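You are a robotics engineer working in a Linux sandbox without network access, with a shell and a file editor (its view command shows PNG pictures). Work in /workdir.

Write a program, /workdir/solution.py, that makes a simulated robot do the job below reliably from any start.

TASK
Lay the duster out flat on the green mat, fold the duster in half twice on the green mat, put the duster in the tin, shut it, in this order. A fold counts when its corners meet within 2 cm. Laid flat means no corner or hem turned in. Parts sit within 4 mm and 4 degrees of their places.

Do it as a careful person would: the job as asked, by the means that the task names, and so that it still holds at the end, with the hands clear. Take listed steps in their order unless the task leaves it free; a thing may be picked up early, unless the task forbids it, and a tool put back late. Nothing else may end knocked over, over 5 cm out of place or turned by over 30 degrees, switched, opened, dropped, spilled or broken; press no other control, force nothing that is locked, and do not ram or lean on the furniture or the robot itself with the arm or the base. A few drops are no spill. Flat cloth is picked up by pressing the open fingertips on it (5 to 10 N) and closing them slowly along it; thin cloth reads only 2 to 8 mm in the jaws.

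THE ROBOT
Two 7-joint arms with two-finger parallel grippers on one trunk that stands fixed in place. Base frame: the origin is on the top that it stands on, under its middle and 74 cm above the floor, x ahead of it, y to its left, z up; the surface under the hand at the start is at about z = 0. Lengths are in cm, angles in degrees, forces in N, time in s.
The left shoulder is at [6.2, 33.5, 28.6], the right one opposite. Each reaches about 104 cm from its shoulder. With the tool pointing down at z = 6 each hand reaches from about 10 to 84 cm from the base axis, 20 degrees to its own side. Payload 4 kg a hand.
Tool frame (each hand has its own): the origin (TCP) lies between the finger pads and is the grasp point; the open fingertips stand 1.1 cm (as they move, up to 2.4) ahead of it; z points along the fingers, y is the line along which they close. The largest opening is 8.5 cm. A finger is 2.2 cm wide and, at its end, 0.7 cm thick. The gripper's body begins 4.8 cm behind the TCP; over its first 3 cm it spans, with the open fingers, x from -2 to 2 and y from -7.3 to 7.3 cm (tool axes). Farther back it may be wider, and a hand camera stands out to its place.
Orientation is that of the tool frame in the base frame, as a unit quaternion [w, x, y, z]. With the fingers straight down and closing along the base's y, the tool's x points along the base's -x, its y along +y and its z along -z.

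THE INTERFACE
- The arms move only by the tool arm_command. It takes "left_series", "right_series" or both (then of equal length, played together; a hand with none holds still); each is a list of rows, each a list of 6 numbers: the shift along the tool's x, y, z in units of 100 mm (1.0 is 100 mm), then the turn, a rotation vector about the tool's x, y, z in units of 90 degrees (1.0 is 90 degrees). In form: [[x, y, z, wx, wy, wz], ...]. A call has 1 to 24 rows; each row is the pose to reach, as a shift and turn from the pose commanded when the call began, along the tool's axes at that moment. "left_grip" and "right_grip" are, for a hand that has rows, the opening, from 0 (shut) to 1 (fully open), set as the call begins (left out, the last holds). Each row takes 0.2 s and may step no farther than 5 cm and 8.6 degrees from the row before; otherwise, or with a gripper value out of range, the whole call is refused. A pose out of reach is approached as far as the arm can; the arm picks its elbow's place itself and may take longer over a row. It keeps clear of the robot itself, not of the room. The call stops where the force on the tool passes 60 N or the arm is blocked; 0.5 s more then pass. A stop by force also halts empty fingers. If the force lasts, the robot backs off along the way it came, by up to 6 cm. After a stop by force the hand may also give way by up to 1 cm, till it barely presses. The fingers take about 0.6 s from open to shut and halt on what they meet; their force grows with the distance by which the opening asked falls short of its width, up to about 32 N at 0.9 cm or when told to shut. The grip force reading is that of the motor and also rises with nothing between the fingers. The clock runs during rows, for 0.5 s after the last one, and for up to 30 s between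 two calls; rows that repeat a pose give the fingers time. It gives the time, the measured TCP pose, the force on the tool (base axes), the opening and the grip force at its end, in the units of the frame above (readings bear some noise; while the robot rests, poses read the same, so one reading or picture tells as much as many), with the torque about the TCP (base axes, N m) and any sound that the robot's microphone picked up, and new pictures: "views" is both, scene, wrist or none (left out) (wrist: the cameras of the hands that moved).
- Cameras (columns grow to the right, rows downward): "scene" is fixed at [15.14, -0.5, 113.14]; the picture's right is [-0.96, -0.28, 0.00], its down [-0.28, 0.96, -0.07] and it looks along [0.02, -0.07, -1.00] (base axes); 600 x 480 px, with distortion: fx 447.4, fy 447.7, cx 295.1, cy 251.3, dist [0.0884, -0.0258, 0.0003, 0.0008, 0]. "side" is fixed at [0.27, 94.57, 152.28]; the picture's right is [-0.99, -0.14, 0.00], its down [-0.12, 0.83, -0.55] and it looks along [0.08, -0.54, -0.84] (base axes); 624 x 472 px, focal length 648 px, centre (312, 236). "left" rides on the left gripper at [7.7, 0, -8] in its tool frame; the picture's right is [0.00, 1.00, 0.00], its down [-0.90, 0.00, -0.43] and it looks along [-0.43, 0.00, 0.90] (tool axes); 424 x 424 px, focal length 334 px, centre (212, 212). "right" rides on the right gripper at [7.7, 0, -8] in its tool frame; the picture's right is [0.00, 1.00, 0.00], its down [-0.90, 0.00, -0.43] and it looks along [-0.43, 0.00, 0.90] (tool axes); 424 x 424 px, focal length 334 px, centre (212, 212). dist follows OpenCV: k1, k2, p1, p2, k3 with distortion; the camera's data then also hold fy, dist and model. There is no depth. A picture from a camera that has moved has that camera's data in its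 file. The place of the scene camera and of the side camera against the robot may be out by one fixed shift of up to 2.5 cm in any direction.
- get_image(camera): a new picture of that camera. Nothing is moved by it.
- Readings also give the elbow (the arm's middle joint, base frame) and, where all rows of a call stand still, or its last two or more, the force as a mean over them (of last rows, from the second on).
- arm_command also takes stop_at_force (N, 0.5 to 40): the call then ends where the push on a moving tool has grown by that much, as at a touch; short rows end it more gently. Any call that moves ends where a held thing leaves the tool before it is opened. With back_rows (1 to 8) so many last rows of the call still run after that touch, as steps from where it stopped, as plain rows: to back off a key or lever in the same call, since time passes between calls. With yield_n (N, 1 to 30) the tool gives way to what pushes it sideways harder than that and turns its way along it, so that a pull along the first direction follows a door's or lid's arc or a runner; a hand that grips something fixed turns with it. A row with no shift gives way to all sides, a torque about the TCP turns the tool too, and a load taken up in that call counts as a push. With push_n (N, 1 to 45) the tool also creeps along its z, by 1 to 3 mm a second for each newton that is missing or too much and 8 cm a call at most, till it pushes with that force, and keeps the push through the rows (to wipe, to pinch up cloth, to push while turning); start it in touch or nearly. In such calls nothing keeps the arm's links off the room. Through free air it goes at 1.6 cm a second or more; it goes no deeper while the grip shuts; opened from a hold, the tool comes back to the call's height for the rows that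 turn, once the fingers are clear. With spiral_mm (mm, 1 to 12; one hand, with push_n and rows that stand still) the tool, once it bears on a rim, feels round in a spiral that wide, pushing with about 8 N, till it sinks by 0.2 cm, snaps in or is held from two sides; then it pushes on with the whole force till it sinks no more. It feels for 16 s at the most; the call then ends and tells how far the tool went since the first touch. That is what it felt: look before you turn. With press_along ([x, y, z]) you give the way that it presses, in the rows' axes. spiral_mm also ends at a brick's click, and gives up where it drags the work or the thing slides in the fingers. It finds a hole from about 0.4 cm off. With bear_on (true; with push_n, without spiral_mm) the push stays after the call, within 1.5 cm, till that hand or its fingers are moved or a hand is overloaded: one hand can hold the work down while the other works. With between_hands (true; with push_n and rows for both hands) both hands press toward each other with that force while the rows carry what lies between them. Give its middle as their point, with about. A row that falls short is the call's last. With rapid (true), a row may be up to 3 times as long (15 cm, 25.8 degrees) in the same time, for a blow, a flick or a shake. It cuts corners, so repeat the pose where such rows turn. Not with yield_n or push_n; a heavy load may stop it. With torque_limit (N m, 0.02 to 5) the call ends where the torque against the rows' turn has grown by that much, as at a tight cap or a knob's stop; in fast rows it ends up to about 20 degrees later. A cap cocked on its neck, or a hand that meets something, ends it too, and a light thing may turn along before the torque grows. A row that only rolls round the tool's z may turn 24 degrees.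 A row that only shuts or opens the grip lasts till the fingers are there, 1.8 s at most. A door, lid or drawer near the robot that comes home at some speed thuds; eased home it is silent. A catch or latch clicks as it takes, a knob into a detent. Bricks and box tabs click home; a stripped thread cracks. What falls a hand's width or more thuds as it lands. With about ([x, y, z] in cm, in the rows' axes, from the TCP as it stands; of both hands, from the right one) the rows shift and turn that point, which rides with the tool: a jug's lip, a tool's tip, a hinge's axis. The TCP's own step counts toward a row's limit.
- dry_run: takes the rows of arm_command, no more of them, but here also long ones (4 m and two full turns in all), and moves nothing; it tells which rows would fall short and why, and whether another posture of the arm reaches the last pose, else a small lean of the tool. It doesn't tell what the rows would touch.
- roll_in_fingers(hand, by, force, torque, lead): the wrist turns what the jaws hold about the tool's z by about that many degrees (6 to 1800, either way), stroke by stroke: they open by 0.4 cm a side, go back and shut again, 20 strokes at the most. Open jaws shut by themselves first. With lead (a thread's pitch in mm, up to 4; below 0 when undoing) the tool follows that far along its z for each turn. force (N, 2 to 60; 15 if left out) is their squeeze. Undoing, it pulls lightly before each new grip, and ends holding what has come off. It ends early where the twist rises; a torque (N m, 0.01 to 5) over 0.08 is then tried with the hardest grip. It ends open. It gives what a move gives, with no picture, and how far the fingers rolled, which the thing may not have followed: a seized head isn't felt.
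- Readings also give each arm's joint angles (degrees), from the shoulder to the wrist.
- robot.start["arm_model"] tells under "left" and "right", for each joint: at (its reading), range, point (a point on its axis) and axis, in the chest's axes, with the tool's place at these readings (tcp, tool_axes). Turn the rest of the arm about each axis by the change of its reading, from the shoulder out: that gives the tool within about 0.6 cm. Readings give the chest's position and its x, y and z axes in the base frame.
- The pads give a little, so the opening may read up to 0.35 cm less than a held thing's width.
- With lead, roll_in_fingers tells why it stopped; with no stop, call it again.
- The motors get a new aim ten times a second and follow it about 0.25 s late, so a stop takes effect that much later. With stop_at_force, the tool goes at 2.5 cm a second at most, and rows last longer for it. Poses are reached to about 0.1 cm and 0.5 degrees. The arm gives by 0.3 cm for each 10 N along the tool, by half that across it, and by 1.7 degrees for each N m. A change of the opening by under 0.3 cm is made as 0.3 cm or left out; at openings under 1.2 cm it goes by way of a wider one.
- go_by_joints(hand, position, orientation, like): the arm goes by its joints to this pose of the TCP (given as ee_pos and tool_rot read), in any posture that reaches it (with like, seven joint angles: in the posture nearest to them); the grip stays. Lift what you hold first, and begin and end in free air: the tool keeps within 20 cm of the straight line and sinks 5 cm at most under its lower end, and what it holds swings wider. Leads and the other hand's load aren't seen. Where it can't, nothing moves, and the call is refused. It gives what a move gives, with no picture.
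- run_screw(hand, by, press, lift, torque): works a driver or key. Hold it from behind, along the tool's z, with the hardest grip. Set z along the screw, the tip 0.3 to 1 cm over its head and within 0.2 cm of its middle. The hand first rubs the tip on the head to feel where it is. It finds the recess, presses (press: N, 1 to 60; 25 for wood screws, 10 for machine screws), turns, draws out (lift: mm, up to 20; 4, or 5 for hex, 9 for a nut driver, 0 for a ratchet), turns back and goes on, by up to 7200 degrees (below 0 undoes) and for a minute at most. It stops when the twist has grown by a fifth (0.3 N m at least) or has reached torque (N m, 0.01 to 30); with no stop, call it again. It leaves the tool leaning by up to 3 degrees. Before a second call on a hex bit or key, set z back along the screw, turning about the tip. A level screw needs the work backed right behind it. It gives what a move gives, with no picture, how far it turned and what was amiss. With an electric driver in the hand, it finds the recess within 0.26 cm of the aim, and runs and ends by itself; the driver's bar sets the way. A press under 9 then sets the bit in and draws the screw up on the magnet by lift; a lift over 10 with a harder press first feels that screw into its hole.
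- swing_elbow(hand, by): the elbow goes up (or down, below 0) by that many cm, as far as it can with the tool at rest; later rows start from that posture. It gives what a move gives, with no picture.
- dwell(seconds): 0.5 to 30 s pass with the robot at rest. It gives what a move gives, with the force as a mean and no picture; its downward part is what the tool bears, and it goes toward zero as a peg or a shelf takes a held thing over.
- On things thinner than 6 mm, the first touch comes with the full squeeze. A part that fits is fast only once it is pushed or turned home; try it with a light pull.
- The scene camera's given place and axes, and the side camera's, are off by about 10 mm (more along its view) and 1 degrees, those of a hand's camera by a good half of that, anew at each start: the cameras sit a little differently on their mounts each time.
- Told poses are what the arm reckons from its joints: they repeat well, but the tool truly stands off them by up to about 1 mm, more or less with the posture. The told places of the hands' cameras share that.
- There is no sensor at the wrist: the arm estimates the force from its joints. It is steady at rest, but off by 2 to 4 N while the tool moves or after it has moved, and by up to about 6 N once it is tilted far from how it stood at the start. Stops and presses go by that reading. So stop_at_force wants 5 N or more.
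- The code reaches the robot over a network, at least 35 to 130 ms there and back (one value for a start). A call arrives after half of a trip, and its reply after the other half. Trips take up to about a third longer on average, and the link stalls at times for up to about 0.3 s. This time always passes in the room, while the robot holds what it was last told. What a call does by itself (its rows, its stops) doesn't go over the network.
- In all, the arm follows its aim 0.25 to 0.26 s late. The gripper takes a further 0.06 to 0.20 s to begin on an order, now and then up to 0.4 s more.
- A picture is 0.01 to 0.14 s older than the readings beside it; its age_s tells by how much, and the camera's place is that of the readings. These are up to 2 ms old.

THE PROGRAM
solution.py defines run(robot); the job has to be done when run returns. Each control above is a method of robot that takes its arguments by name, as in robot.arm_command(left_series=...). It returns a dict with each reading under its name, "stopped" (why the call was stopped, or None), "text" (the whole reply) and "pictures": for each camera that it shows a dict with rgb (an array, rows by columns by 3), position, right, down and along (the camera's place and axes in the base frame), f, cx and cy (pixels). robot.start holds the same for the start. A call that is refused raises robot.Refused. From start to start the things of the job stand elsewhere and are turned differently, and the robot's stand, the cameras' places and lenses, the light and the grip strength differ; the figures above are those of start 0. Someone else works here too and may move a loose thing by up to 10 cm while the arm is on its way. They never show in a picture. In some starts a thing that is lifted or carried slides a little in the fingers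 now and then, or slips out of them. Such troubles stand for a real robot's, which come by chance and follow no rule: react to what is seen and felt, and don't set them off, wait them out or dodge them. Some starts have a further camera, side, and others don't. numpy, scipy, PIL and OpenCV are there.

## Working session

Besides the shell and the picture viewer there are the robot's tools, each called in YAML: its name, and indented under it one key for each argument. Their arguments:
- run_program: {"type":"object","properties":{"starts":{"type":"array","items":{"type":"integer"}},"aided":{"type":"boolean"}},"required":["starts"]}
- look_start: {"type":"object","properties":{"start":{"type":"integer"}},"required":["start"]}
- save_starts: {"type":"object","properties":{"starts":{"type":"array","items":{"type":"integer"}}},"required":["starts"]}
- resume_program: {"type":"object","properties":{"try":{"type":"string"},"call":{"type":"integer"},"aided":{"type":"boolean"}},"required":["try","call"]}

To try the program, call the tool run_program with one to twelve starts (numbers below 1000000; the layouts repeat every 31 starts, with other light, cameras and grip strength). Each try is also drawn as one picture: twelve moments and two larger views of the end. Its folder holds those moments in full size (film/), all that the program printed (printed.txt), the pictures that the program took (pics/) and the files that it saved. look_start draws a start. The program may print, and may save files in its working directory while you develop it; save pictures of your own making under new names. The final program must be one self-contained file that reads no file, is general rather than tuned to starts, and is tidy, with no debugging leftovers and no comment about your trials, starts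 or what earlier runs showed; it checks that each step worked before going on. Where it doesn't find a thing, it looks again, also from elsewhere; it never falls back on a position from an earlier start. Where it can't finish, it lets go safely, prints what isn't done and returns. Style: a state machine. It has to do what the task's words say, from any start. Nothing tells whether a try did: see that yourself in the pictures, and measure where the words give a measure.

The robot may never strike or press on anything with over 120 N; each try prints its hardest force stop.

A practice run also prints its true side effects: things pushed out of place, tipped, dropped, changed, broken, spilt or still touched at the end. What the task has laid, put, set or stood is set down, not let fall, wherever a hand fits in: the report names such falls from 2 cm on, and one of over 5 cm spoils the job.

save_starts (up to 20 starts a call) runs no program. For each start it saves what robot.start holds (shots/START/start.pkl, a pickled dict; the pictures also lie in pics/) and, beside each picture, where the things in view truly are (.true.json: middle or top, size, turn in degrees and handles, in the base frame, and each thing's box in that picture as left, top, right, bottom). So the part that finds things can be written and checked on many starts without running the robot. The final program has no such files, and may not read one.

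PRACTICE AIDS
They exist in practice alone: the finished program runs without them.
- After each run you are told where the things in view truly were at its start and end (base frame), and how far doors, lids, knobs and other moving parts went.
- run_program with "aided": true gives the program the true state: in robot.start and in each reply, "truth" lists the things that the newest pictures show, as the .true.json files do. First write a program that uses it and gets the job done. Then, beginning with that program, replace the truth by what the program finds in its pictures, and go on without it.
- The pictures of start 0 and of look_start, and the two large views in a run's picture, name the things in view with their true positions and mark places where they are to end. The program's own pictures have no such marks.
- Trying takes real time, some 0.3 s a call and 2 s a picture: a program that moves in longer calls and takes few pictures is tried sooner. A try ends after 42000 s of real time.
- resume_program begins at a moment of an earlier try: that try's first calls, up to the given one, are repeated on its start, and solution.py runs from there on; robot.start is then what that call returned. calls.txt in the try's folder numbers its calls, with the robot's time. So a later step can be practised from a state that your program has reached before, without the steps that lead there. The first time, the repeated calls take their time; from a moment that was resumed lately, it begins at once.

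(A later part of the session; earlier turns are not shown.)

```bash
cd /workdir; ls; wc -l dev/*.py | tail -40; cat mk.sh
```

```text
__pycache__
c.py
cal1.pkl
cal31.pkl
cal35.pkl
cal4.pkl
cal8.pkl
common.py
dev
dev_016
dev_025
dev_028
dev_029
dev_030
dev_031
dev_037
dev_038
dev_039
dev_040
dev_041
dev_043
dev_044
dev_045
dev_046
dev_047
dev_048
dev_049
dev_050
dev_051
dev_052
drift.py
e.py
e1.py
e2.py
e3.py
e4.py
f19.txt
f3.txt
ff.sh
final.py
fl.py
k1.py
k2.py
k3.py
k4.py
k5.py
k6.py
k7.py
k8.py
ld.py
lg.py
m.png
m0.png
m1.png
m2.png
mk.sh
mon.py
o.py
off.py
pics
pk.py
runs
shots
show.py
show2.py
sl.py
solution.py
st.py
start0
sub.py
sw.py
t1.py
t10.py
t11.py
t12.py
t13.py
t14.py
t15.py
t16.py
t17.py
t18.py
t19.py
t2.py
t20.py
t21.py
t22.py
t23.py
t24.py
t25.py
t26.py
t27.py
t28.py
t29.py
t3.py
t30.py
t31.py
t32.py
t33.py
t34.py
t35.py
t36.py
t37.py
t38.py
t39.py
t4.py
t40.py
t41.py
t42.py
t43.py
t44.py
t45.py
t46.py
t47.py
t48.py
t49.py
t5.py
t50.py
t51.py
t52.py
t53.py
t54.py
t55.py
t56.py
t6.py
t60.py
t61.py
t62.py
t63.py
t64.py
t7.py
t8.py
t9.py
tr.py
v.py
w.py
z.py
   233 dev/arms.py
   127 dev/cloth.py
   242 dev/core.py
    51 dev/eyes.py
    91 dev/fake.py
   175 dev/flat.py
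    50 dev/fold.py
    60 dev/fold2.py
    40 dev/fold3.py
    47 dev/fold4.py
     1 dev/full.py
   254 dev/hands.py
    62 dev/lay1.py
    12 dev/lid1.py
    21 dev/lid2.py
   202 dev/main.py
    70 dev/s10.py
    55 dev/s11.py
    29 dev/s12.py
    29 dev/s13.py
    34 dev/s14.py
    19 dev/s15.py
    35 dev/s16.py
     9 dev/s17.py
    50 dev/sc1.py
    86 dev/sc2.py
   126 dev/scene.py
   206 dev/sight.py
    28 dev/spy.py
    33 dev/st4.py
    43 dev/st5.py
    24 dev/st6.py
    43 dev/st7.py
    50 dev/st8.py
    37 dev/st9.py
   154 dev/tin.py
   134 dev/tri.py
   100 dev/two.py
    68 dev/x3.py
  3130 total
cd /workdir/dev; cat core.py sight.py cloth.py arms.py eyes.py scene.py hands.py flat.py fold.py tin.py main.py > ../final.py
if [ -n "$1" ]; then cat ../final.py spy.py x3.py $1.py > ../solution.py; else cp ../final.py ../solution.py; fi; cd ..; python3 -m py_compile solution.py
```

```bash
cd /workdir; cat dev/fold.py dev/main.py
```

```text
# ---------------------------------------------------------------- folding

# Distance before the end, height and lean of the hands while they lay the hanging halves down.
DRAPE_PATH = ((19.7, 15, 15), (18.4, 12.9, 15), (14.4, 11.7, 15), (10, 9.4, 17), (5, 5.3, 21), (0, 1.0, 25))
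# Where the hands end that, against the mat's middle.
DRAPE_END = np.array([15.0, -1.9])
# Share of the way, height as a share of it, and tilt of the hand that takes one end of the strip over to the other.
FLIP_PATH = ((0.03, 0.12, -39), (0.18, 0.3, -25), (0.5, 0.41, -5), (0.75, 0.35, 8), (0.95, 0.2, 12), (1, 0.05, 13))
# Distance, height and tilt of the open hand that then strokes the end down and leaves.
FLIP_STROKE = ((-0.5, 2.0, 8), (1.0, 1.7, 2), (3.8, 1.5, 0), (3.8, 5, 0), (0, 12, 0))
# How far from the crease that hand holds the end, and how far short of the other end it lets go.
FLIP_ASIDE, FLIP_SHORT = 9.3, 4.8


def fold_sheet(hands, outline, tips):
    """Lifts the duster along its middle line, turns it by a quarter and lays the hanging halves down together."""
    mat = hands.scene.mat
    corners = np.array([tip.place for tip in tips])
    near, *_, far = sorted((corners + np.roll(corners, 1, 0)) / 2, key=lambda middle: middle @ unit(mat.yaw))
    along = heading(far - near)
    near, far = (outline.rim_toward((near + far) / 2, along + turn) for turn in (180, 0))
    later = {hand: [(mat.at(*DRAPE_END + [0, side * SIDE / 2]), mat.yaw + 90 - along)] for hand, side in zip(HANDS, (1, -1))}
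    pair = Pair(hands, {"right": Tip(near, along, 0), "left": Tip(far, along + 180, 0)}, dict.fromkeys(HANDS, AT_HEM), later)
    pair.take(outline)
    pair.go([(pair.middle, 15, pair.along, 0), (mat.at(*DRAPE_END - [9, 0]), 15, mat.yaw + 50, -5)])
    pair.go([(mat.at(*DRAPE_END - [before, 0]), z, mat.yaw + 90, -lean) for before, z, lean in DRAPE_PATH], step=2.0)
    pair.release()
    hands.scene.duster = mat.at(*DRAPE_END - [5, 0])


def straighten_strip(spreader, outline, strip):
    """Draws out the end of the strip's crease that falls shortest."""
    ends = [(outline.farthest(strip.yaw + turn).place, strip.at(*strip.size * [side, -1] / 2), strip.yaw + turn + 180)
            for side, turn in ((1, -45), (-1, -135))]
    place, corner, inward = max(ends, key=lambda end: dist(*end[:2]))
    spreader.tug(outline, Tip(place, inward, 0), corner - place, curl=0.5)


def fold_strip(hands, outline, strip):
    """Takes the right end of the once folded duster over onto its left end."""
    arms, way = hands.arms, strip.yaw
    near = hands.scoop(outline, strip, FLIP_ASIDE)
    start, end = near + SCOOP_DEPTH * unit(way), outline.rim_toward(near + FOLDED * unit(way), way) - FLIP_SHORT * unit(way)
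    route = [edge_on(start + share * (end - start), 1.1 + z * dist(start, end), way, 0.3, tilt) for share, z, tilt in FLIP_PATH]
    hands.make_sure(arms.move({"right": route}, step=1.5, turn=5), "right")
    arms.hold(["right"], 3, grip={"right": 3.4})
    arms.move({"right": [edge_on(end + d * unit(way), z, way, 3.4, tilt) for d, z, tilt in FLIP_STROKE]}, step=1.2)
    hands.scene.duster = strip.centre + SIDE / 4 * unit(way)


# ---------------------------------------------------------------- the job

MOST_SECONDS, MOST_TROUBLES = 1900, 8
STEPS = {"laying the duster flat on the mat": ("find_things", "make_room", "spread", "unfold"),
         "folding it twice": ("fold_once", "fold_twice", "check_folds"),
         "putting it in the tin": ("put_back", "stow", "check_tin"),
         "shutting the tin": ("shut", "check_lid")}


class Job:
    """The state machine. Each state looks whether the step before it has worked, acts, and names the next."""

    def __init__(self, robot):
        self.robot, self.arms = robot, Arms(robot)
        self.eyes = Eyes(robot, self.arms)
        self.scene = Scene(self.arms, self.eyes)
        self.hands = Hands(self.arms, self.eyes, self.scene)
        self.spreader = Spreader(self.hands)
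        self.tin_moves = self.drags = self.lays = self.tugs = self.idle = self.restarts = self.troubles = 0
        self.least_flaw, self.rubbed = np.inf, []
        self.flat = self.tin_home = None
        self.pressed_home = False

    def run(self):
        state, mishaps = "find_things", (Trouble, self.robot.Refused)
        while state != "done" and self.troubles < MOST_TROUBLES and self.arms.reading["time"] < MOST_SECONDS:
            try:
                state, self.troubles = getattr(self, state)(), 0
            except mishaps as trouble:
                print(f"{state}: {trouble}")
                self.troubles += 1
                for remedy in (self.clear_empty_hands, self.trail_out, self.set_down):
                    with suppress(*mishaps):
                        remedy()
                state = "spread" if state in ("unfold", "fold_once") else state
        if state != "done":
            reached = [state in states for states in STEPS.values()].index(True)
            print("Not done:", ", ".join(list(STEPS)[reached:]))

    def holding(self):
        return [hand for hand in HANDS if self.arms.holds(hand)]

    def clear_empty_hands(self):
        arms = self.arms
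        for hand in HANDS:
            if not arms.holds(hand):
                arms.hold([hand], 1, grip={hand: max(arms.width(hand), 2.5)})
                if arms.where(hand)[2] < 8:
                    self.hands.lift(hand)
                elif self.troubles > 2:
                    arms.retreat(hand)

    def trail_out(self):
        """Lays a duster that hangs from one hand down on the mat."""
        holding = self.holding()
        if len(holding) == 1 and self.arms.where(holding[0])[2] > 8 and self.arms.width(holding[0]) < 2:
            self.scene.park(OTHER[holding[0]])
            self.spreader.trail(holding[0], self.scene.mat.yaw - 105, hanging=True)

    def set_down(self):
        """Lowers what the hands still hold till it rests, lets go and takes them clear."""
        arms, holding = self.arms, self.holding()
        if holding:
            arms.move({hand: arms.where(hand) * (1 - UP) + 1.5 * UP for hand in holding}, step=0.5, stop_at_force=5)
            arms.hold(holding, 2, grip={hand: arms.width(hand) + 2.2 for hand in holding})
            self.hands.lift(*holding)
        self.scene.mind(*(box for box in (self.scene.tin, self.scene.lid) if box))

    def start_over(self, state):
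        self.least_flaw, self.tugs, self.rubbed, self.lays, self.restarts = np.inf, 0, [], 2, self.restarts + 1
        return state

    def shift_tin(self, zones, worth):
        """Moves the tin out of some zones, as near its own place as they allow; False if it may stay."""
        scene = self.scene
        scene.measure(scene.tin)
        self.tin_home = self.tin_home or Rect(scene.tin.centre, scene.tin.yaw, TIN_SIDE)
        goal, gain = free_place(scene.tin, self.tin_home, scene.lid, zones)
        self.tin_moves = self.tin_moves + 1 if gain > worth and self.tin_moves < 3 else 0
        if self.tin_moves:
            move_tin(self.arms, scene, goal)
        return self.tin_moves > 0

    def find_things(self):
        self.arms.set_posture("right", PARK["right"])
        self.scene.find_mat()
        self.scene.find_boxes()
        return "make_room"

    def make_room(self):
        mat = self.scene.mat
        zones = [Rect(mat.at(5, -2), mat.yaw, mat.size + [10, 12]), Rect(mat.at(0, -30), mat.yaw, (28, 24))]
        return "make_room" if self.shift_tin(zones, 12) else "spread"

    def spread(self):
        spreader, mat, outline = self.spreader, self.scene.mat, self.scene.find_duster()
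        sheet = outline.fit((SIDE, SIDE)).facing(mat.yaw + 15)
        tips = outline.corner_tips(sheet)
        share, (slack, bulge) = outline.share(sheet), outline.flaws(tips)
        short = np.array([dist(tip.place, corner) for tip, corner in zip(tips, sheet.corners())])
        turned_in = short + [0.6 * (0 < tip.quality < 0.55) for tip in tips]
        flaw, k = max(slack, 1.4 * bulge, 40 * (0.985 - share), short.max()), turned_in.argmax()
        self.idle = self.idle + 1 if flaw > self.least_flaw - 0.15 else 0
        self.least_flaw, self.tugs = min(flaw, self.least_flaw), self.tugs + 1
        placed = spare(sheet, mat) > -0.4 - 0.15 * self.tugs
        allowed = 3.2 if self.idle >= 3 else min(1.0 + 0.15 * (self.lays + self.tugs) + 1.0 * (not placed), 3.2)
        if flaw < 3.2 and turned_in[k] > 1.35 + 0.1 * len(self.rubbed) and self.rubbed.count(k) < 3 and len(self.rubbed) < 5:
            self.rubbed.append(k)
            spreader.rub_out(outline, tips[k], sheet.corners()[k], self.rubbed.count(k) == 2)
        elif flaw < allowed and placed:
            self.flat = outline, tips
            return "fold_once"
        elif flaw < allowed and self.tugs < 12:
            self.least_flaw = np.inf
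            spreader.place(outline, sheet, tips)
        elif flaw < 7.5 and bulge < 2.9 and self.idle < (3 if flaw < 3.2 else 2) and self.tugs < 10:
            spreader.smooth(outline, sheet, tips, self.idle + self.troubles)
        else:
            self.least_flaw, self.tugs, self.rubbed = np.inf, 0, []
            self.open_heap(outline, share)
        return "spread"

    def open_heap(self, outline, share):
        """Draws a heap out by one corner, or lays it anew by two, as far as it has got."""
        spreader = self.spreader
        heaped = outline.centre[1] < self.scene.mat.centre[1] - 22 or self.scene.tin.outside(outline.centre) < 0
        pair = None if heaped else spreader.plan_lay(outline, self.lays > 0 and share < 0.62, self.troubles)
        if pair:
            self.lays += 1
            spreader.lay(outline, pair)
        else:
            self.drags += 1
            spreader.drag(outline, self.drags - 1)

    def unfold(self):
        """Lifts a badly folded duster by the open corner of its top layer, so that it falls open."""
        outline = self.scene.find_duster()
        self.spreader.drag(outline, 0, outline.farthest(self.scene.mat.yaw + 135))
        return "spread"

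    def fold_once(self):
        self.tugs = 0
        fold_sheet(self.hands, *self.flat)
        return "fold_twice"

    def packet(self, outline, allowed):
        """The square that the twice folded duster fills, or None where its corners do not meet."""
        square = outline.fit((FOLDED, FOLDED))
        return square if sum(outline.misfit(square)) < allowed + 0.5 * self.restarts else None

    def fold_twice(self):
        mat, outline = self.scene.mat, self.scene.find_duster()
        strip = outline.fit((SIDE, FOLDED)).facing(mat.yaw + 90)
        short, over = outline.misfit(strip)
        askew = strip.size[0] < SIDE or mat.outside(strip.corners()).max() > 2.5
        if askew or over > 0.9 + 0.4 * self.restarts or short > 5.5 - self.tugs:
            return self.start_over("unfold")
        if short > 1.6 + self.tugs / 2:
            self.tugs += 1
            straighten_strip(self.spreader, outline, strip)
            return "fold_twice"
        fold_strip(self.hands, outline, strip)
        return "check_folds"

    def check_folds(self):
        return "put_back" if self.packet(self.scene.find_duster(), 0.95) else self.start_over("unfold")

    def put_back(self):
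        return "put_back" if self.shift_tin([Rect(self.scene.duster, self.scene.mat.yaw, FOLDED + 3)], 3) else "stow"

    def stow(self):
        outline = self.scene.find_duster()
        packet = self.packet(outline, 1.5)
        if packet is None:
            return self.start_over("make_room")
        stow_packet(self.hands, outline, packet.facing(self.scene.mat.yaw - 90))
        return "check_tin"

    def check_tin(self):
        return "shut" if lies_in_tin(self.scene.measure(self.scene.tin), self.scene.tin) else self.start_over("make_room")

    def shut(self):
        self.scene.measure(self.scene.lid)
        self.pressed_home = put_lid_on(self.arms, self.scene)
        return "check_lid"

    def check_lid(self):
        tin, lid, knob = self.scene.tin, self.scene.lid, self.scene.find_knob()
        if self.pressed_home and dist(knob, tin.centre) < 1.2:
            return "done"
        self.pressed_home = False
        if tin.outside(knob) < TIN_SIDE / np.sqrt(2) and dist(knob, lid.centre) > 3:
            take_lid_off(self.arms, self.scene, knob)
            return "check_lid"
        lid.centre = knob
        return "check_tin"


def run(robot):
    Job(robot).run()
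```

```bash
cd /workdir; cat dev/hands.py dev/tin.py
```

```text
# ---------------------------------------------------------------- taking hold of cloth

# How far in from the edge the fingers stand, their opening and push, by how much the ridge that they gather is
# turned from the inward direction, and how far along that ridge they are set off. Two fingers on the cloth gather
# its top layer alone; to gather all, one stands on the mat beside it, lower by the layers' thickness. The hand may be
# turned by up to the leeway where it lacks room.
Pinch = namedtuple("Pinch", "depth opening push askew aside layers leeway", defaults=[0, 0.0, 0.0, 24])
ON_TOP = Pinch(3.0, 3.6, 7.5)
AT_HEM = Pinch(2.0, 3.6, 7.5)
AT_CORNER = Pinch(1.7, 4.0, 7.0, 45, 3.7, leeway=10)
AT_CREASE = Pinch(1.1, 3.6, 7.5, 90, layers=0.25)
AT_PACKET = Pinch(1.7, 5.7, 22.0, 90, layers=0.6)
PRESSING = Pinch(4.0, 0.6, 5.0, leeway=66)
LEANS = np.array([pose((0, 0), 0, 0, lean, toward) for lean in (12, 26) for toward in range(0, 360, 45)] + [0 * UP])
# The hand that takes an edge by its faces: how far it reaches in, its opening, its tilt about the edge, its lean along
# it, and its roll while it goes in under the raised corner.
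SCOOP_DEPTH, SCOOP_OPENING, SCOOP_TILT, SCOOP_LEAN, SCOOP_ROLL = 3.5, 7.0, -45.0, 15.0, 32.0
# How far from the crease it goes in, where it begins to comb the layers out, and the slots that it closes to for that.
SCOOP_ENTRY, COMB_START, COMB_SLOTS = 4.8, 6.8, (0.7, 0.5, 0.38)
# Its depth, height and tilt on the way in, and on the way out if it has got nothing.
ENTRY_PATH = ((-13, 9, -12), (-4, 2.5, -38), (-1.5, 1.3, SCOOP_TILT), (SCOOP_DEPTH, 1.3, SCOOP_TILT))
EXIT_PATH = ((-1, 1.5, -42), (-3, 5, -30), (-3, 11, 0))
# The hand that raises the corner: how far from the crease it pinches, and how it turns and leans to make way.
RAISE_ASIDE, RAISE_TURN, RAISE_LEAN = 0.9, -25.0, np.array([34.0, -14.0])
# Its distance from the edge and from the crease, its height, and the share of that turn and lean.
RAISE_PATH = ((2.8, 1.1, 2.5, 0.3), (3.3, 1.5, 4.3, 0.65), (4.0, 2.0, 6.0, 1))
LOWER_PATH = ((3.3, 1.6, 4.6, 1), (2.8, 1.1, 2.6, 1))
LEAVE_PATH = ((5, 0.5, 5.5, 1), (9, -1, 12, 0.7))


def edge_on(place, z, inward, opening, tilt, roll=0.0):
    """The pose of the right hand, tilted about an edge, that has its outer fingertip at a place and height."""
    along, way = np.r_[unit(inward - 90), 0], np.r_[unit(inward), 0]
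    turns = Rot.from_rotvec([-tilt * along, SCOOP_LEAN * way, roll * UP[:3]], degrees=True)
    side, across, body = (turns[0] * turns[1] * turns[2]).apply([along, way, UP[:3]])
    drawn_back = FINGER_LINK - np.sqrt(FINGER_LINK**2 - max(opening / 2 - FINGER, 0)**2)
    middle = np.r_[place, z] + opening / 2 * across - drawn_back * body
    p = pose(middle, middle[2], 0, np.degrees(np.arccos(body[2])), heading(body))
    p[3] = heading(lean_matrix(p[None])[0].T @ side)
    return unwound("right", p)


class Hands:
    """The ways in which a hand takes, carries and lets go of cloth."""

    def __init__(self, arms, eyes, scene):
        self.arms, self.eyes, self.scene = arms, eyes, scene
        self.wary = True

    def options(self, hand, tip, pinch, later=()):
        """Poses with both fingertips level for a pinch at a tip, the best first, and their costs.

        later holds the (place, turn) pairs that the hand is to go on to.
        """
        axis = tip.inward + pinch.askew
        spot = tip.place + pinch.depth * unit(tip.inward) + pinch.aside * unit(axis)
        twists = np.linspace(-pinch.leeway, pinch.leeway, 5 if pinch.leeway > 10 else 3)
        side, twist, lean = np.array(list(product((0, 180), twists, range(-22, 33, 6)))).T
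        heights = 0.3 + self.scene.support(spot) + 1.1 * np.sin(np.radians(abs(lean)))
        poses = unwound(hand, [pose(spot, z, axis + s + t, l, axis + t) for z, s, t, l in zip(heights, side, twist, lean)])
        room = np.minimum(room_for(hand, poses, self.arms.boxes), room_for(hand, poses + 9 * UP, self.arms.boxes) + 1)
        cost = (twist / max(pinch.leeway, 24))**2 + (lean / 14)**2 + (pinch.aside > 0) * (np.minimum(lean, 0) / 6)**2
        cost = cost + 2 * np.maximum(1.5 - room, 0)**2
        for (xy, turn), yaw in product(later, np.unique(poses[:, 3])):
            ends = pose(xy, 2.5, yaw + turn) + LEANS
            cramped = max(2 - room_for(hand, ends, self.arms.boxes).max(), 0)
            cost[poses[:, 3] == yaw] += (roll_excess(hand, xy, yaw + turn) / 8)**2 + cramped**2 / 2
        return poses[cost.argsort()], np.sort(cost)

    def nearer_hand(self, tip, pinch, later, rather):
        """The hand that can best work alone at a tip, its pose there and the cost of that."""
        best = {hand: [column[0] for column in self.options(hand, tip, pinch, later)] for hand in HANDS}
        hand = min(HANDS, key=lambda h: best[h][1] + 2 * (h != rather))
        return hand, *best[hand]

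    def hover(self, hand, p, opening):
        """Takes the hand over pose p, with its camera nearly above the fingertips' place, and looks."""
        over = np.array([p + pose(-back * unit(p[3]), 11, 0) for back in (5, 2.5, 0)])
        room = room_for(hand, over, self.arms.boxes, self.arms.balls(OTHER[hand]))
        self.arms.travel(hand, over[np.minimum(room, 1.5).argmax()], grip={hand: opening})
        return Outline([self.eyes.snap(hand, close=True)], p[:2], 9, blue_hides=self.scene.tin.outside(p) > 0)

    def compare(self, close, outline):
        """Gives a step up if the duster has been moved since it was planned, but not twice running."""
        self.wary = not (self.wary and close.differs(outline))
        if not self.wary:
            raise Trouble("the duster is not where it was")

    def take(self, hand, p, tip, pinch, outline):
        """Looks again at a tip of the outline and pinches the cloth there."""
        for attempt in range(3):
            close = self.hover(hand, p, pinch.opening)
            again = close.tip_near(tip.place, 2.5) if tip.quality > 0 else None
            if again is not None:
                p = p + pose(again.place - tip.place, 0, 0)
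                tip = again
            elif attempt == 0 and not self.arms.holds(OTHER[hand]):
                self.compare(close, outline)
            if self.arms.pinch(hand, p, pinch.opening, pinch.push + attempt):
                return
            self.back_off(hand, p, tip.inward, pinch.opening)
            p, pinch = p + pose(0.8 * unit(tip.inward), 0, 0), pinch._replace(opening=pinch.opening + 0.5)
        raise Trouble("the duster does not come into the fingers")

    def take_layers(self, hand, inside, inward, pinch, outline):
        """Pinches all layers at a fold, which lies straight outward from a place inside the outline."""
        def upon(seen):
            spot = seen.rim_toward(inside, inward + 180) + pinch.depth * unit(inward)
            tilt = np.degrees(pinch.layers / (pinch.opening + FINGER))
            return unwound(hand, pose(spot, 0.5, inward - 90, tilt, inward + 180))

        p, least = upon(outline), 0.7 * pinch.layers - 0.13
        for attempt in range(4):
            close = self.hover(hand, p, pinch.opening)
            if attempt == 0:
                self.compare(close, outline)
            p = upon(close) if close.area > 20 else p
            if self.arms.pinch(hand, p, pinch.opening, pinch.push, inward) and self.arms.width(hand) > least:
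                return
            self.back_off(hand, p, inward, pinch.opening)
            pinch = pinch._replace(depth=pinch.depth + 0.1, opening=pinch.opening + 0.2)
        raise Trouble("the duster does not come into the fingers")

    def back_off(self, hand, p, inward, opening):
        """Lets go after a pinch at pose p, stroking outward what it has pushed in."""
        self.arms.hold([hand], 2, grip={hand: opening})
        self.arms.move({hand: [p + UP, p + pose(-2 * unit(inward), 1, 0), p + 6 * UP]}, step=1.5)

    def scoop(self, outline, shape, aside):
        """Takes all layers at a shape's near edge by their faces, so far aside of its crease; gives the edge's place.

        The left hand raises the crease's corner. The right goes in beneath it and slides along under the edge.
        """
        def reaching(aside, depth=SCOOP_DEPTH, z=1.3, opening=SCOOP_OPENING, tilt=SCOOP_TILT, roll=0):
            return edge_on(corner + depth * way + aside * side, z, shape.yaw, opening, tilt, roll)

        def raising(path):
            return [np.r_[corner + depth * way + off * side, z, yaw + share * RAISE_TURN, share * RAISE_LEAN @ shape.axes()]
                    for depth, off, z, share in path]

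        def close(aside, *widths):
            for width in widths:
                arms.play({"right": np.tile(reaching(aside, opening=max(width, 0.3)), (3, 1))}, grip={"right": width})

        def comb():
            """Draws the layers out through a narrowing slot; False if that pulls the crease from the left hand."""
            close(COMB_START, 4.5, 2.5)
            for slot in COMB_SLOTS:
                arms.move({"right": reaching(COMB_START, opening=1.3)}, step=1.2, grip={"right": 1.3})
                close(COMB_START, slot)
                arms.move({"right": reaching(aside, opening=slot)}, step=0.6, stop_at_force=8)
                arms.hold(["right"], 2, grip={"right": 1.3})
                if not arms.holds("left"):
                    return False
            return True

        arms, (way, side) = self.arms, shape.axes()
        edge = outline.rim_toward(shape.at(0, aside - FOLDED / 2), shape.yaw + 180)
        corner = edge - aside * side
        entry = [reaching(SCOOP_ENTRY, depth, z, tilt=tilt, roll=SCOOP_ROLL) for depth, z, tilt in ENTRY_PATH]
        arms.travel("right", entry[0], grip={"right": SCOOP_OPENING})
        self.take_layers("left", corner + 6 * way + RAISE_ASIDE * side, shape.yaw, AT_CREASE, outline)
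        yaw = arms.where("left")[3]
        self.make_sure(arms.move({"left": raising(RAISE_PATH)}, step=1.0, turn=4), "left")
        under = (arms.move({"right": entry[1:3]}, step=2.0, stop_at_force=15)
                 and arms.move({"right": entry[3]}, step=1.0, stop_at_force=15))
        slide = [reaching((SCOOP_ENTRY + COMB_START) / 2, roll=0.6 * SCOOP_ROLL), reaching(COMB_START, roll=7)]
        arms.move({"left": raising(LOWER_PATH), "right": slide if under else entry[0]}, step=0.8, turn=4)
        combed = under and comb()
        arms.hold(["left"], 2, grip={"left": 2.4})
        arms.move({"left": raising(LEAVE_PATH)})
        if combed:
            close(aside, 0)
        self.scene.park("left")
        if not arms.holds("right") or arms.width("right") < 0.15:
            if under:
                close(aside, 2.5)
                arms.move({"right": [reaching(aside, depth, z, 2.5, tilt) for depth, z, tilt in EXIT_PATH]}, step=1.2)
            raise Trouble("the duster's edge does not come between the fingers")
        return edge

    def make_sure(self, arrived, *hands):
        """Makes sure that hands which carry the duster have arrived and still hold it."""
        if not all(self.arms.holds(hand) for hand in hands):
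            raise Trouble("the duster slipped out of the fingers")
        if not arrived:
            raise Trouble("the hands were stopped on their way")

    def carry(self, routes, step=2.5, **options):
        self.make_sure(self.arms.glide(routes, fixed_end=False, step=step, **options), *routes)

    def lift(self, *hands):
        try:
            self.arms.glide({hand: self.arms.where(hand) + 10 * UP for hand in hands}, fixed_end=False)
        except Trouble:
            for hand in hands:
                self.arms.retreat(hand)


class Pair:
    """Both hands holding the duster, on a line that runs from the right hand to the left."""

    def __init__(self, hands, tips, pinches, later):
        """Plans the grips; later holds, by hand, the (place, turn) pairs that it is to go on to."""
        self.hands, self.arms, self.tips, self.pinches = hands, hands.arms, tips, pinches
        self.along = nearest(heading(tips["left"].place - tips["right"].place), 45)
        (lefts, left_cost), (rights, right_cost) = (hands.options(h, tips[h], pinches[h], later[h]) for h in HANDS)
        i, k, apart = np.indices((10, 10, 3)).reshape(3, -1) * [[1], [1], [12]]
        leaning = rights[k] + np.outer(apart, pose((0, 0), 0, 0, 1, self.along + 180))
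        gaps = [ball_gap(arm_balls("left", lefts[i] + z * UP), arm_balls("right", leaning)) for z in (0, 9)]
        cramped = np.maximum(1.5 - np.min(gaps + [room_for("right", leaning, self.arms.boxes) + 1], axis=0), 0)
        cost = left_cost[i] + right_cost[k] + 2 * cramped**2 + (apart / 16)**2
        best = cost.argmin()
        self.cost, self.apart, self.poses = cost[best], apart[best], {"left": lefts[i[best]], "right": rights[k[best]]}

    def take(self, outline):
        arms = self.arms
        self.hands.scene.park("left")
        self.hands.take("right", self.poses["right"], self.tips["right"], self.pinches["right"], outline)
        self.hands.carry({"right": arms.where("right") + pose((0, 0), 0.4, 0, self.apart, self.along + 180)})
        self.hands.take("left", self.poses["left"], self.tips["left"], self.pinches["left"], outline)
        left, right = (arms.where(hand) for hand in HANDS)
        self.middle, self.span = (left + right)[:2] / 2, dist(left[:2], right[:2])
        self.along = nearest(heading((left - right)[:2]), self.along)
        self.yaws = {"left": left[3] - self.along, "right": right[3] - self.along}
        self.apart = np.clip(1.5 * (20 - self.span), 0, 16)

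    def routes(self, stops):
        """Poses for stops of (middle, height, heading of the line, lean to its left)."""
        return {hand: [pose(middle + side * self.span / 2 * unit(along), z, along + self.yaws[hand], lean, along + 90)
                       + pose((0, 0), 0, 0, side * self.apart, along) for middle, z, along, lean in stops]
                for hand, side in (("left", 1), ("right", -1))}

    def go(self, stops, **options):
        self.hands.carry(self.routes(stops), **options)
        self.middle, _, self.along, _ = stops[-1]

    def stretch(self, most):
        """Draws the hands apart till the cloth between them is taut."""
        goal = self.arms.where("left") + pose((most - self.span) * unit(self.along), 0, 0)
        self.arms.move({"left": goal}, step=0.35, stop_at_force=5)
        self.span = dist(*(self.arms.where(hand)[:2] for hand in HANDS))
        self.apart = np.clip(1.5 * (20 - self.span), 0, 16)

    def release(self, ahead=0.0):
        """Opens the fingers a little, strokes the freed edge down to the line's left and lifts the hands."""
        self.arms.hold(HANDS, 3, grip=dict.fromkeys(HANDS, 2.3))
        if ahead:
            way = unit(self.along + 90)
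            self.arms.glide({hand: [self.arms.where(hand) * (1 - UP) + pose(d * way, z, 0) for d, z in ((1.5, 1.0), (ahead, 0.7))]
                             for hand in HANDS}, fixed_end=False, step=1.2)
        self.hands.lift(*HANDS)


# ---------------------------------------------------------------- the tin

# Distance before the end, height and lean of the hand while it draws the hanging packet in over the tin's rim.
STOW_PATH = ((19, 19, 0), (18.5, 15, 0), (13, 13.5, 0), (8, 10, 0), (3, 5.8, -6), (0, 3, -14), (0, 1.6, -16))
KNOB_GRIP = 1.7
SEATED = 4.3


def free_place(tin, home, lid, zones):
    """The place nearest to home where the tin is out of some zones, and how much better it is than its own."""
    def overlap(box, other):
        return max(1 - min(other.outside(box.rim()).min(), box.outside(other.corners()).min()), 0)

    def cost(box):
        between = Rect((box.centre + tin.centre) / 2, (box.yaw + tin.yaw) / 2, TIN_SIDE)
        return (dist(box.centre, home.centre) + abs(box.yaw - yaw) / 6
                + 12 * sum(overlap(box, zone) for zone in zones)
                + 200 * (sum(overlap(box, solid) for solid in (lid, *ROOM[:2])) + overlap(between, lid)))

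    yaw = nearest(home.yaw, tin.yaw, 90)
    shifts = product(range(-6, 25, 2), range(-26, 9, 2), (0, nearest(zones[0].yaw - yaw, 0, 90)))
    best = min((Rect(home.centre + [x, y], yaw + turn, TIN_SIDE, TIN_HEIGHT) for x, y, turn in shifts), key=cost)
    return best, cost(tin) - cost(best)


def move_tin(arms, scene, goal):
    """Takes the tin by a wall and sets it down at goal."""
    hand, tin = "right", scene.tin
    turn, reach = goal.yaw - tin.yaw, (TIN_SIDE - TIN_WALL) / 2
    out = tin.yaw + np.repeat([0, 90, 180, 270], 2)
    poses = unwound(hand, [pose(tin.centre + reach * unit(a), 2.2, a + side) for a, side in zip(out, [90, -90] * 4)])
    ends = np.array([turned(p, goal.centre + reach * unit(a + turn), turn) for a, p in zip(out, poses)])
    room = np.minimum(room_for(hand, poses, ROOM), room_for(hand, ends, ROOM))
    best = (np.minimum(room, 5) - abs(poses[:, 3] - arms.where(hand)[3]) / 200).argmax()
    p, end = poses[best], ends[best]
    arms.travel(hand, p + 5 * UP, grip={hand: 3.6})
    if arms.move({hand: p}, step=1.0, stop_at_force=8):
        arms.hold([hand], 2, grip={hand: 0})
    if arms.holds(hand):
        arms.move({hand: [p + 1.2 * UP, end + 1.2 * UP]}, step=1.5, turn=5)
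        arms.touch(hand, arms.where(hand) - 1.6 * UP, 6)
        tin.centre, tin.yaw = goal.centre + (arms.where(hand) - end)[:2], goal.yaw
    arms.hold([hand], 2, grip={hand: 3.0})
    arms.move({hand: arms.where(hand) + 9 * UP})


def take_packet(hands, outline, packet):
    """Pinches the folded duster at the middle of its second fold; gives how much of it that takes up."""
    hands.scene.park("left")
    hands.take_layers("right", packet.centre, packet.yaw + 180, AT_PACKET, outline)
    return AT_PACKET.depth + AT_PACKET.opening / 2


def stow_packet(hands, outline, packet):
    """Lifts the folded duster by its second fold and draws it into the tin."""
    def route(way):
        end = tin.centre + last * unit(way)
        return [pose(end - before * unit(way), z, way + grip, lean, way) for before, z, lean in STOW_PATH]

    scene, arms, tin, hand = hands.scene, hands.arms, hands.scene.tin, "right"
    last = min(FOLDED / 2 + 0.7 - take_packet(hands, outline, packet), 4.2)
    p = arms.where(hand)
    grip = nearest(90, p[3] - packet.yaw, 180)
    hands.carry({hand: [pose(p[:2] - back * unit(packet.yaw), z, p[3]) + [0, 0, 0, 0, *(share * p[4:])]
                        for back, z, share in ((1, 5, 0.7), (3, 11, 0.3), (3, 19, 0))]})
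    scene.mind(scene.lid)
    scene.duster = tin.centre
    way = min(nearest(tin.yaw + np.arange(0, 360, 90), packet.yaw),
              key=lambda way: ((way - packet.yaw) / 120)**2 + max(3 - room_for(hand, route(way), arms.boxes).min(), 0))
    for _ in range(3):
        way, aim = nearest(tin.yaw, way, 90), tin.centre
        hands.carry({hand: pose(aim - 4 * unit(way), 19, way + grip)})
        if scene.follow(tin, [hands.eyes.snap(hand)]) > 0.2 and dist(tin.centre, aim) < 2:
            break
    way = nearest(tin.yaw, way, 90)
    hands.carry({hand: route(way)[:2]})
    hands.carry({hand: route(way)[2:]}, step=1.2, stop_at_force=12)
    arms.move({hand: [arms.where(hand) + pose(1.2 * unit(way), 0.3, 0)] * 3}, grip={hand: arms.width(hand) + 2.4})
    hands.lift(hand)
    scene.mind(tin, scene.lid)


def lies_in_tin(sight, tin):
    """Whether the duster is seen inside the tin, with nothing of it on or over the rim."""
    chart = Chart([sight], "yellow", tin.centre, 16, 0.15, z=TIN_HEIGHT, blue_hides=False)
    depth = tin.outside(chart.xy[chart.mask])
    inside, over = ((depth < -TIN_WALL).sum() * chart.cell**2, (depth > -TIN_WALL / 2).sum() * chart.cell**2)
    return inside > 80 and over < 0.6


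def take_knob(arms, scene, knob, above, yaws, goal, turn=0.0):
    """Comes down on the lid's knob from a height and grips it, with the hand that has most room up to goal."""
    yaws, leans = np.array(list(product(yaws, range(-20, 21, 5)))).T
    heights = KNOB_GRIP + 1.1 * np.sin(np.radians(abs(leans)))
    plans = []
    for hand in HANDS:
        poses = unwound(hand, [pose(knob, z, yaw, lean, yaw) for z, yaw, lean in zip(heights, yaws, leans)])
        ends = np.array([turned(p, goal, turn) for p in poses]) + SEATED * UP
        room = np.min([room_for(hand, q, ROOM) for q in (poses, (poses + ends) / 2, ends)], axis=0)
        cost = (2 * np.maximum(2 - room, 0)**2 + (leans / 10)**2 + 3 * (hand == "left")
                + abs(poses[:, 3] - arms.where(hand)[3]) / 200)
        plans.append((cost.min(), hand, poses[cost.argmin()]))
    _, hand, p = min(plans, key=lambda plan: plan[0])
    scene.park(OTHER[hand])
    arms.travel(hand, p + above * UP, grip={hand: 5.6})
    if arms.touch(hand, p, 7):
        arms.move({hand: arms.where(hand) + 0.4 * UP})
    arms.hold([hand], 2, grip={hand: 0})
    if arms.width(hand) < 2:
        leave_knob(arms, hand)
        raise Trouble("the lid's knob does not come into the fingers")
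    return hand


def leave_knob(arms, hand):
    arms.hold([hand], 2, grip={hand: 5.6})
    arms.move({hand: arms.where(hand) + 8 * UP})


def set_lid_down(arms, hand, place, turn=0.0):
    """Takes the lid, if it is still held, to a free place and sets it down there."""
    lifted = arms.where(hand) * (1 - UP) + max(arms.where(hand)[2] + 1.5, KNOB_GRIP + SEATED + 3) * UP
    over = turned(lifted, place, turn)
    if arms.holds(hand) and arms.move({hand: [lifted, over]}, step=2.5, turn=5):
        arms.touch(hand, over * (1 - UP) + (KNOB_GRIP - 1.2) * UP, 9)


def put_lid_on(arms, scene):
    """Takes the lid by its knob and presses it onto the tin; True if it went home, else it is taken back."""
    tin, lid = scene.tin, scene.lid
    turn = nearest(tin.yaw - lid.yaw, 0, 90)
    hand = take_knob(arms, scene, lid.centre, 4, range(0, 360, 15), tin.centre, turn)
    start = arms.where(hand)
    seat = turned(start, tin.centre, turn) + SEATED * UP
    carried = arms.move({hand: [start + (SEATED + 1.8) * UP, seat + 1.8 * UP]}, step=2.5, turn=5)
    zero = np.clip(arms.force(hand)[2], -4, 4)
    home = carried and arms.touch(hand, seat - 0.9 * UP, 6) and abs(arms.where(hand)[2] - seat[2]) < 0.25
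    if home:
        arms.press(hand, [arms.where(hand)] * 3, zero + 10)
    else:
        set_lid_down(arms, hand, lid.centre, -turn)
    leave_knob(arms, hand)
    return home


def take_lid_off(arms, scene, knob):
    """Takes a lid that lies askew on the tin, or leans on it, back to where it lay before."""
    tin = scene.tin
    slope = heading([tin.outside(knob + step) - tin.outside(knob - step) for step in np.eye(2)])
    hand = take_knob(arms, scene, knob, 9, slope + np.add.outer([0, 180], [-15, 0, 15]).ravel(), scene.lid.centre)
    set_lid_down(arms, hand, scene.lid.centre)
    leave_knob(arms, hand)
```

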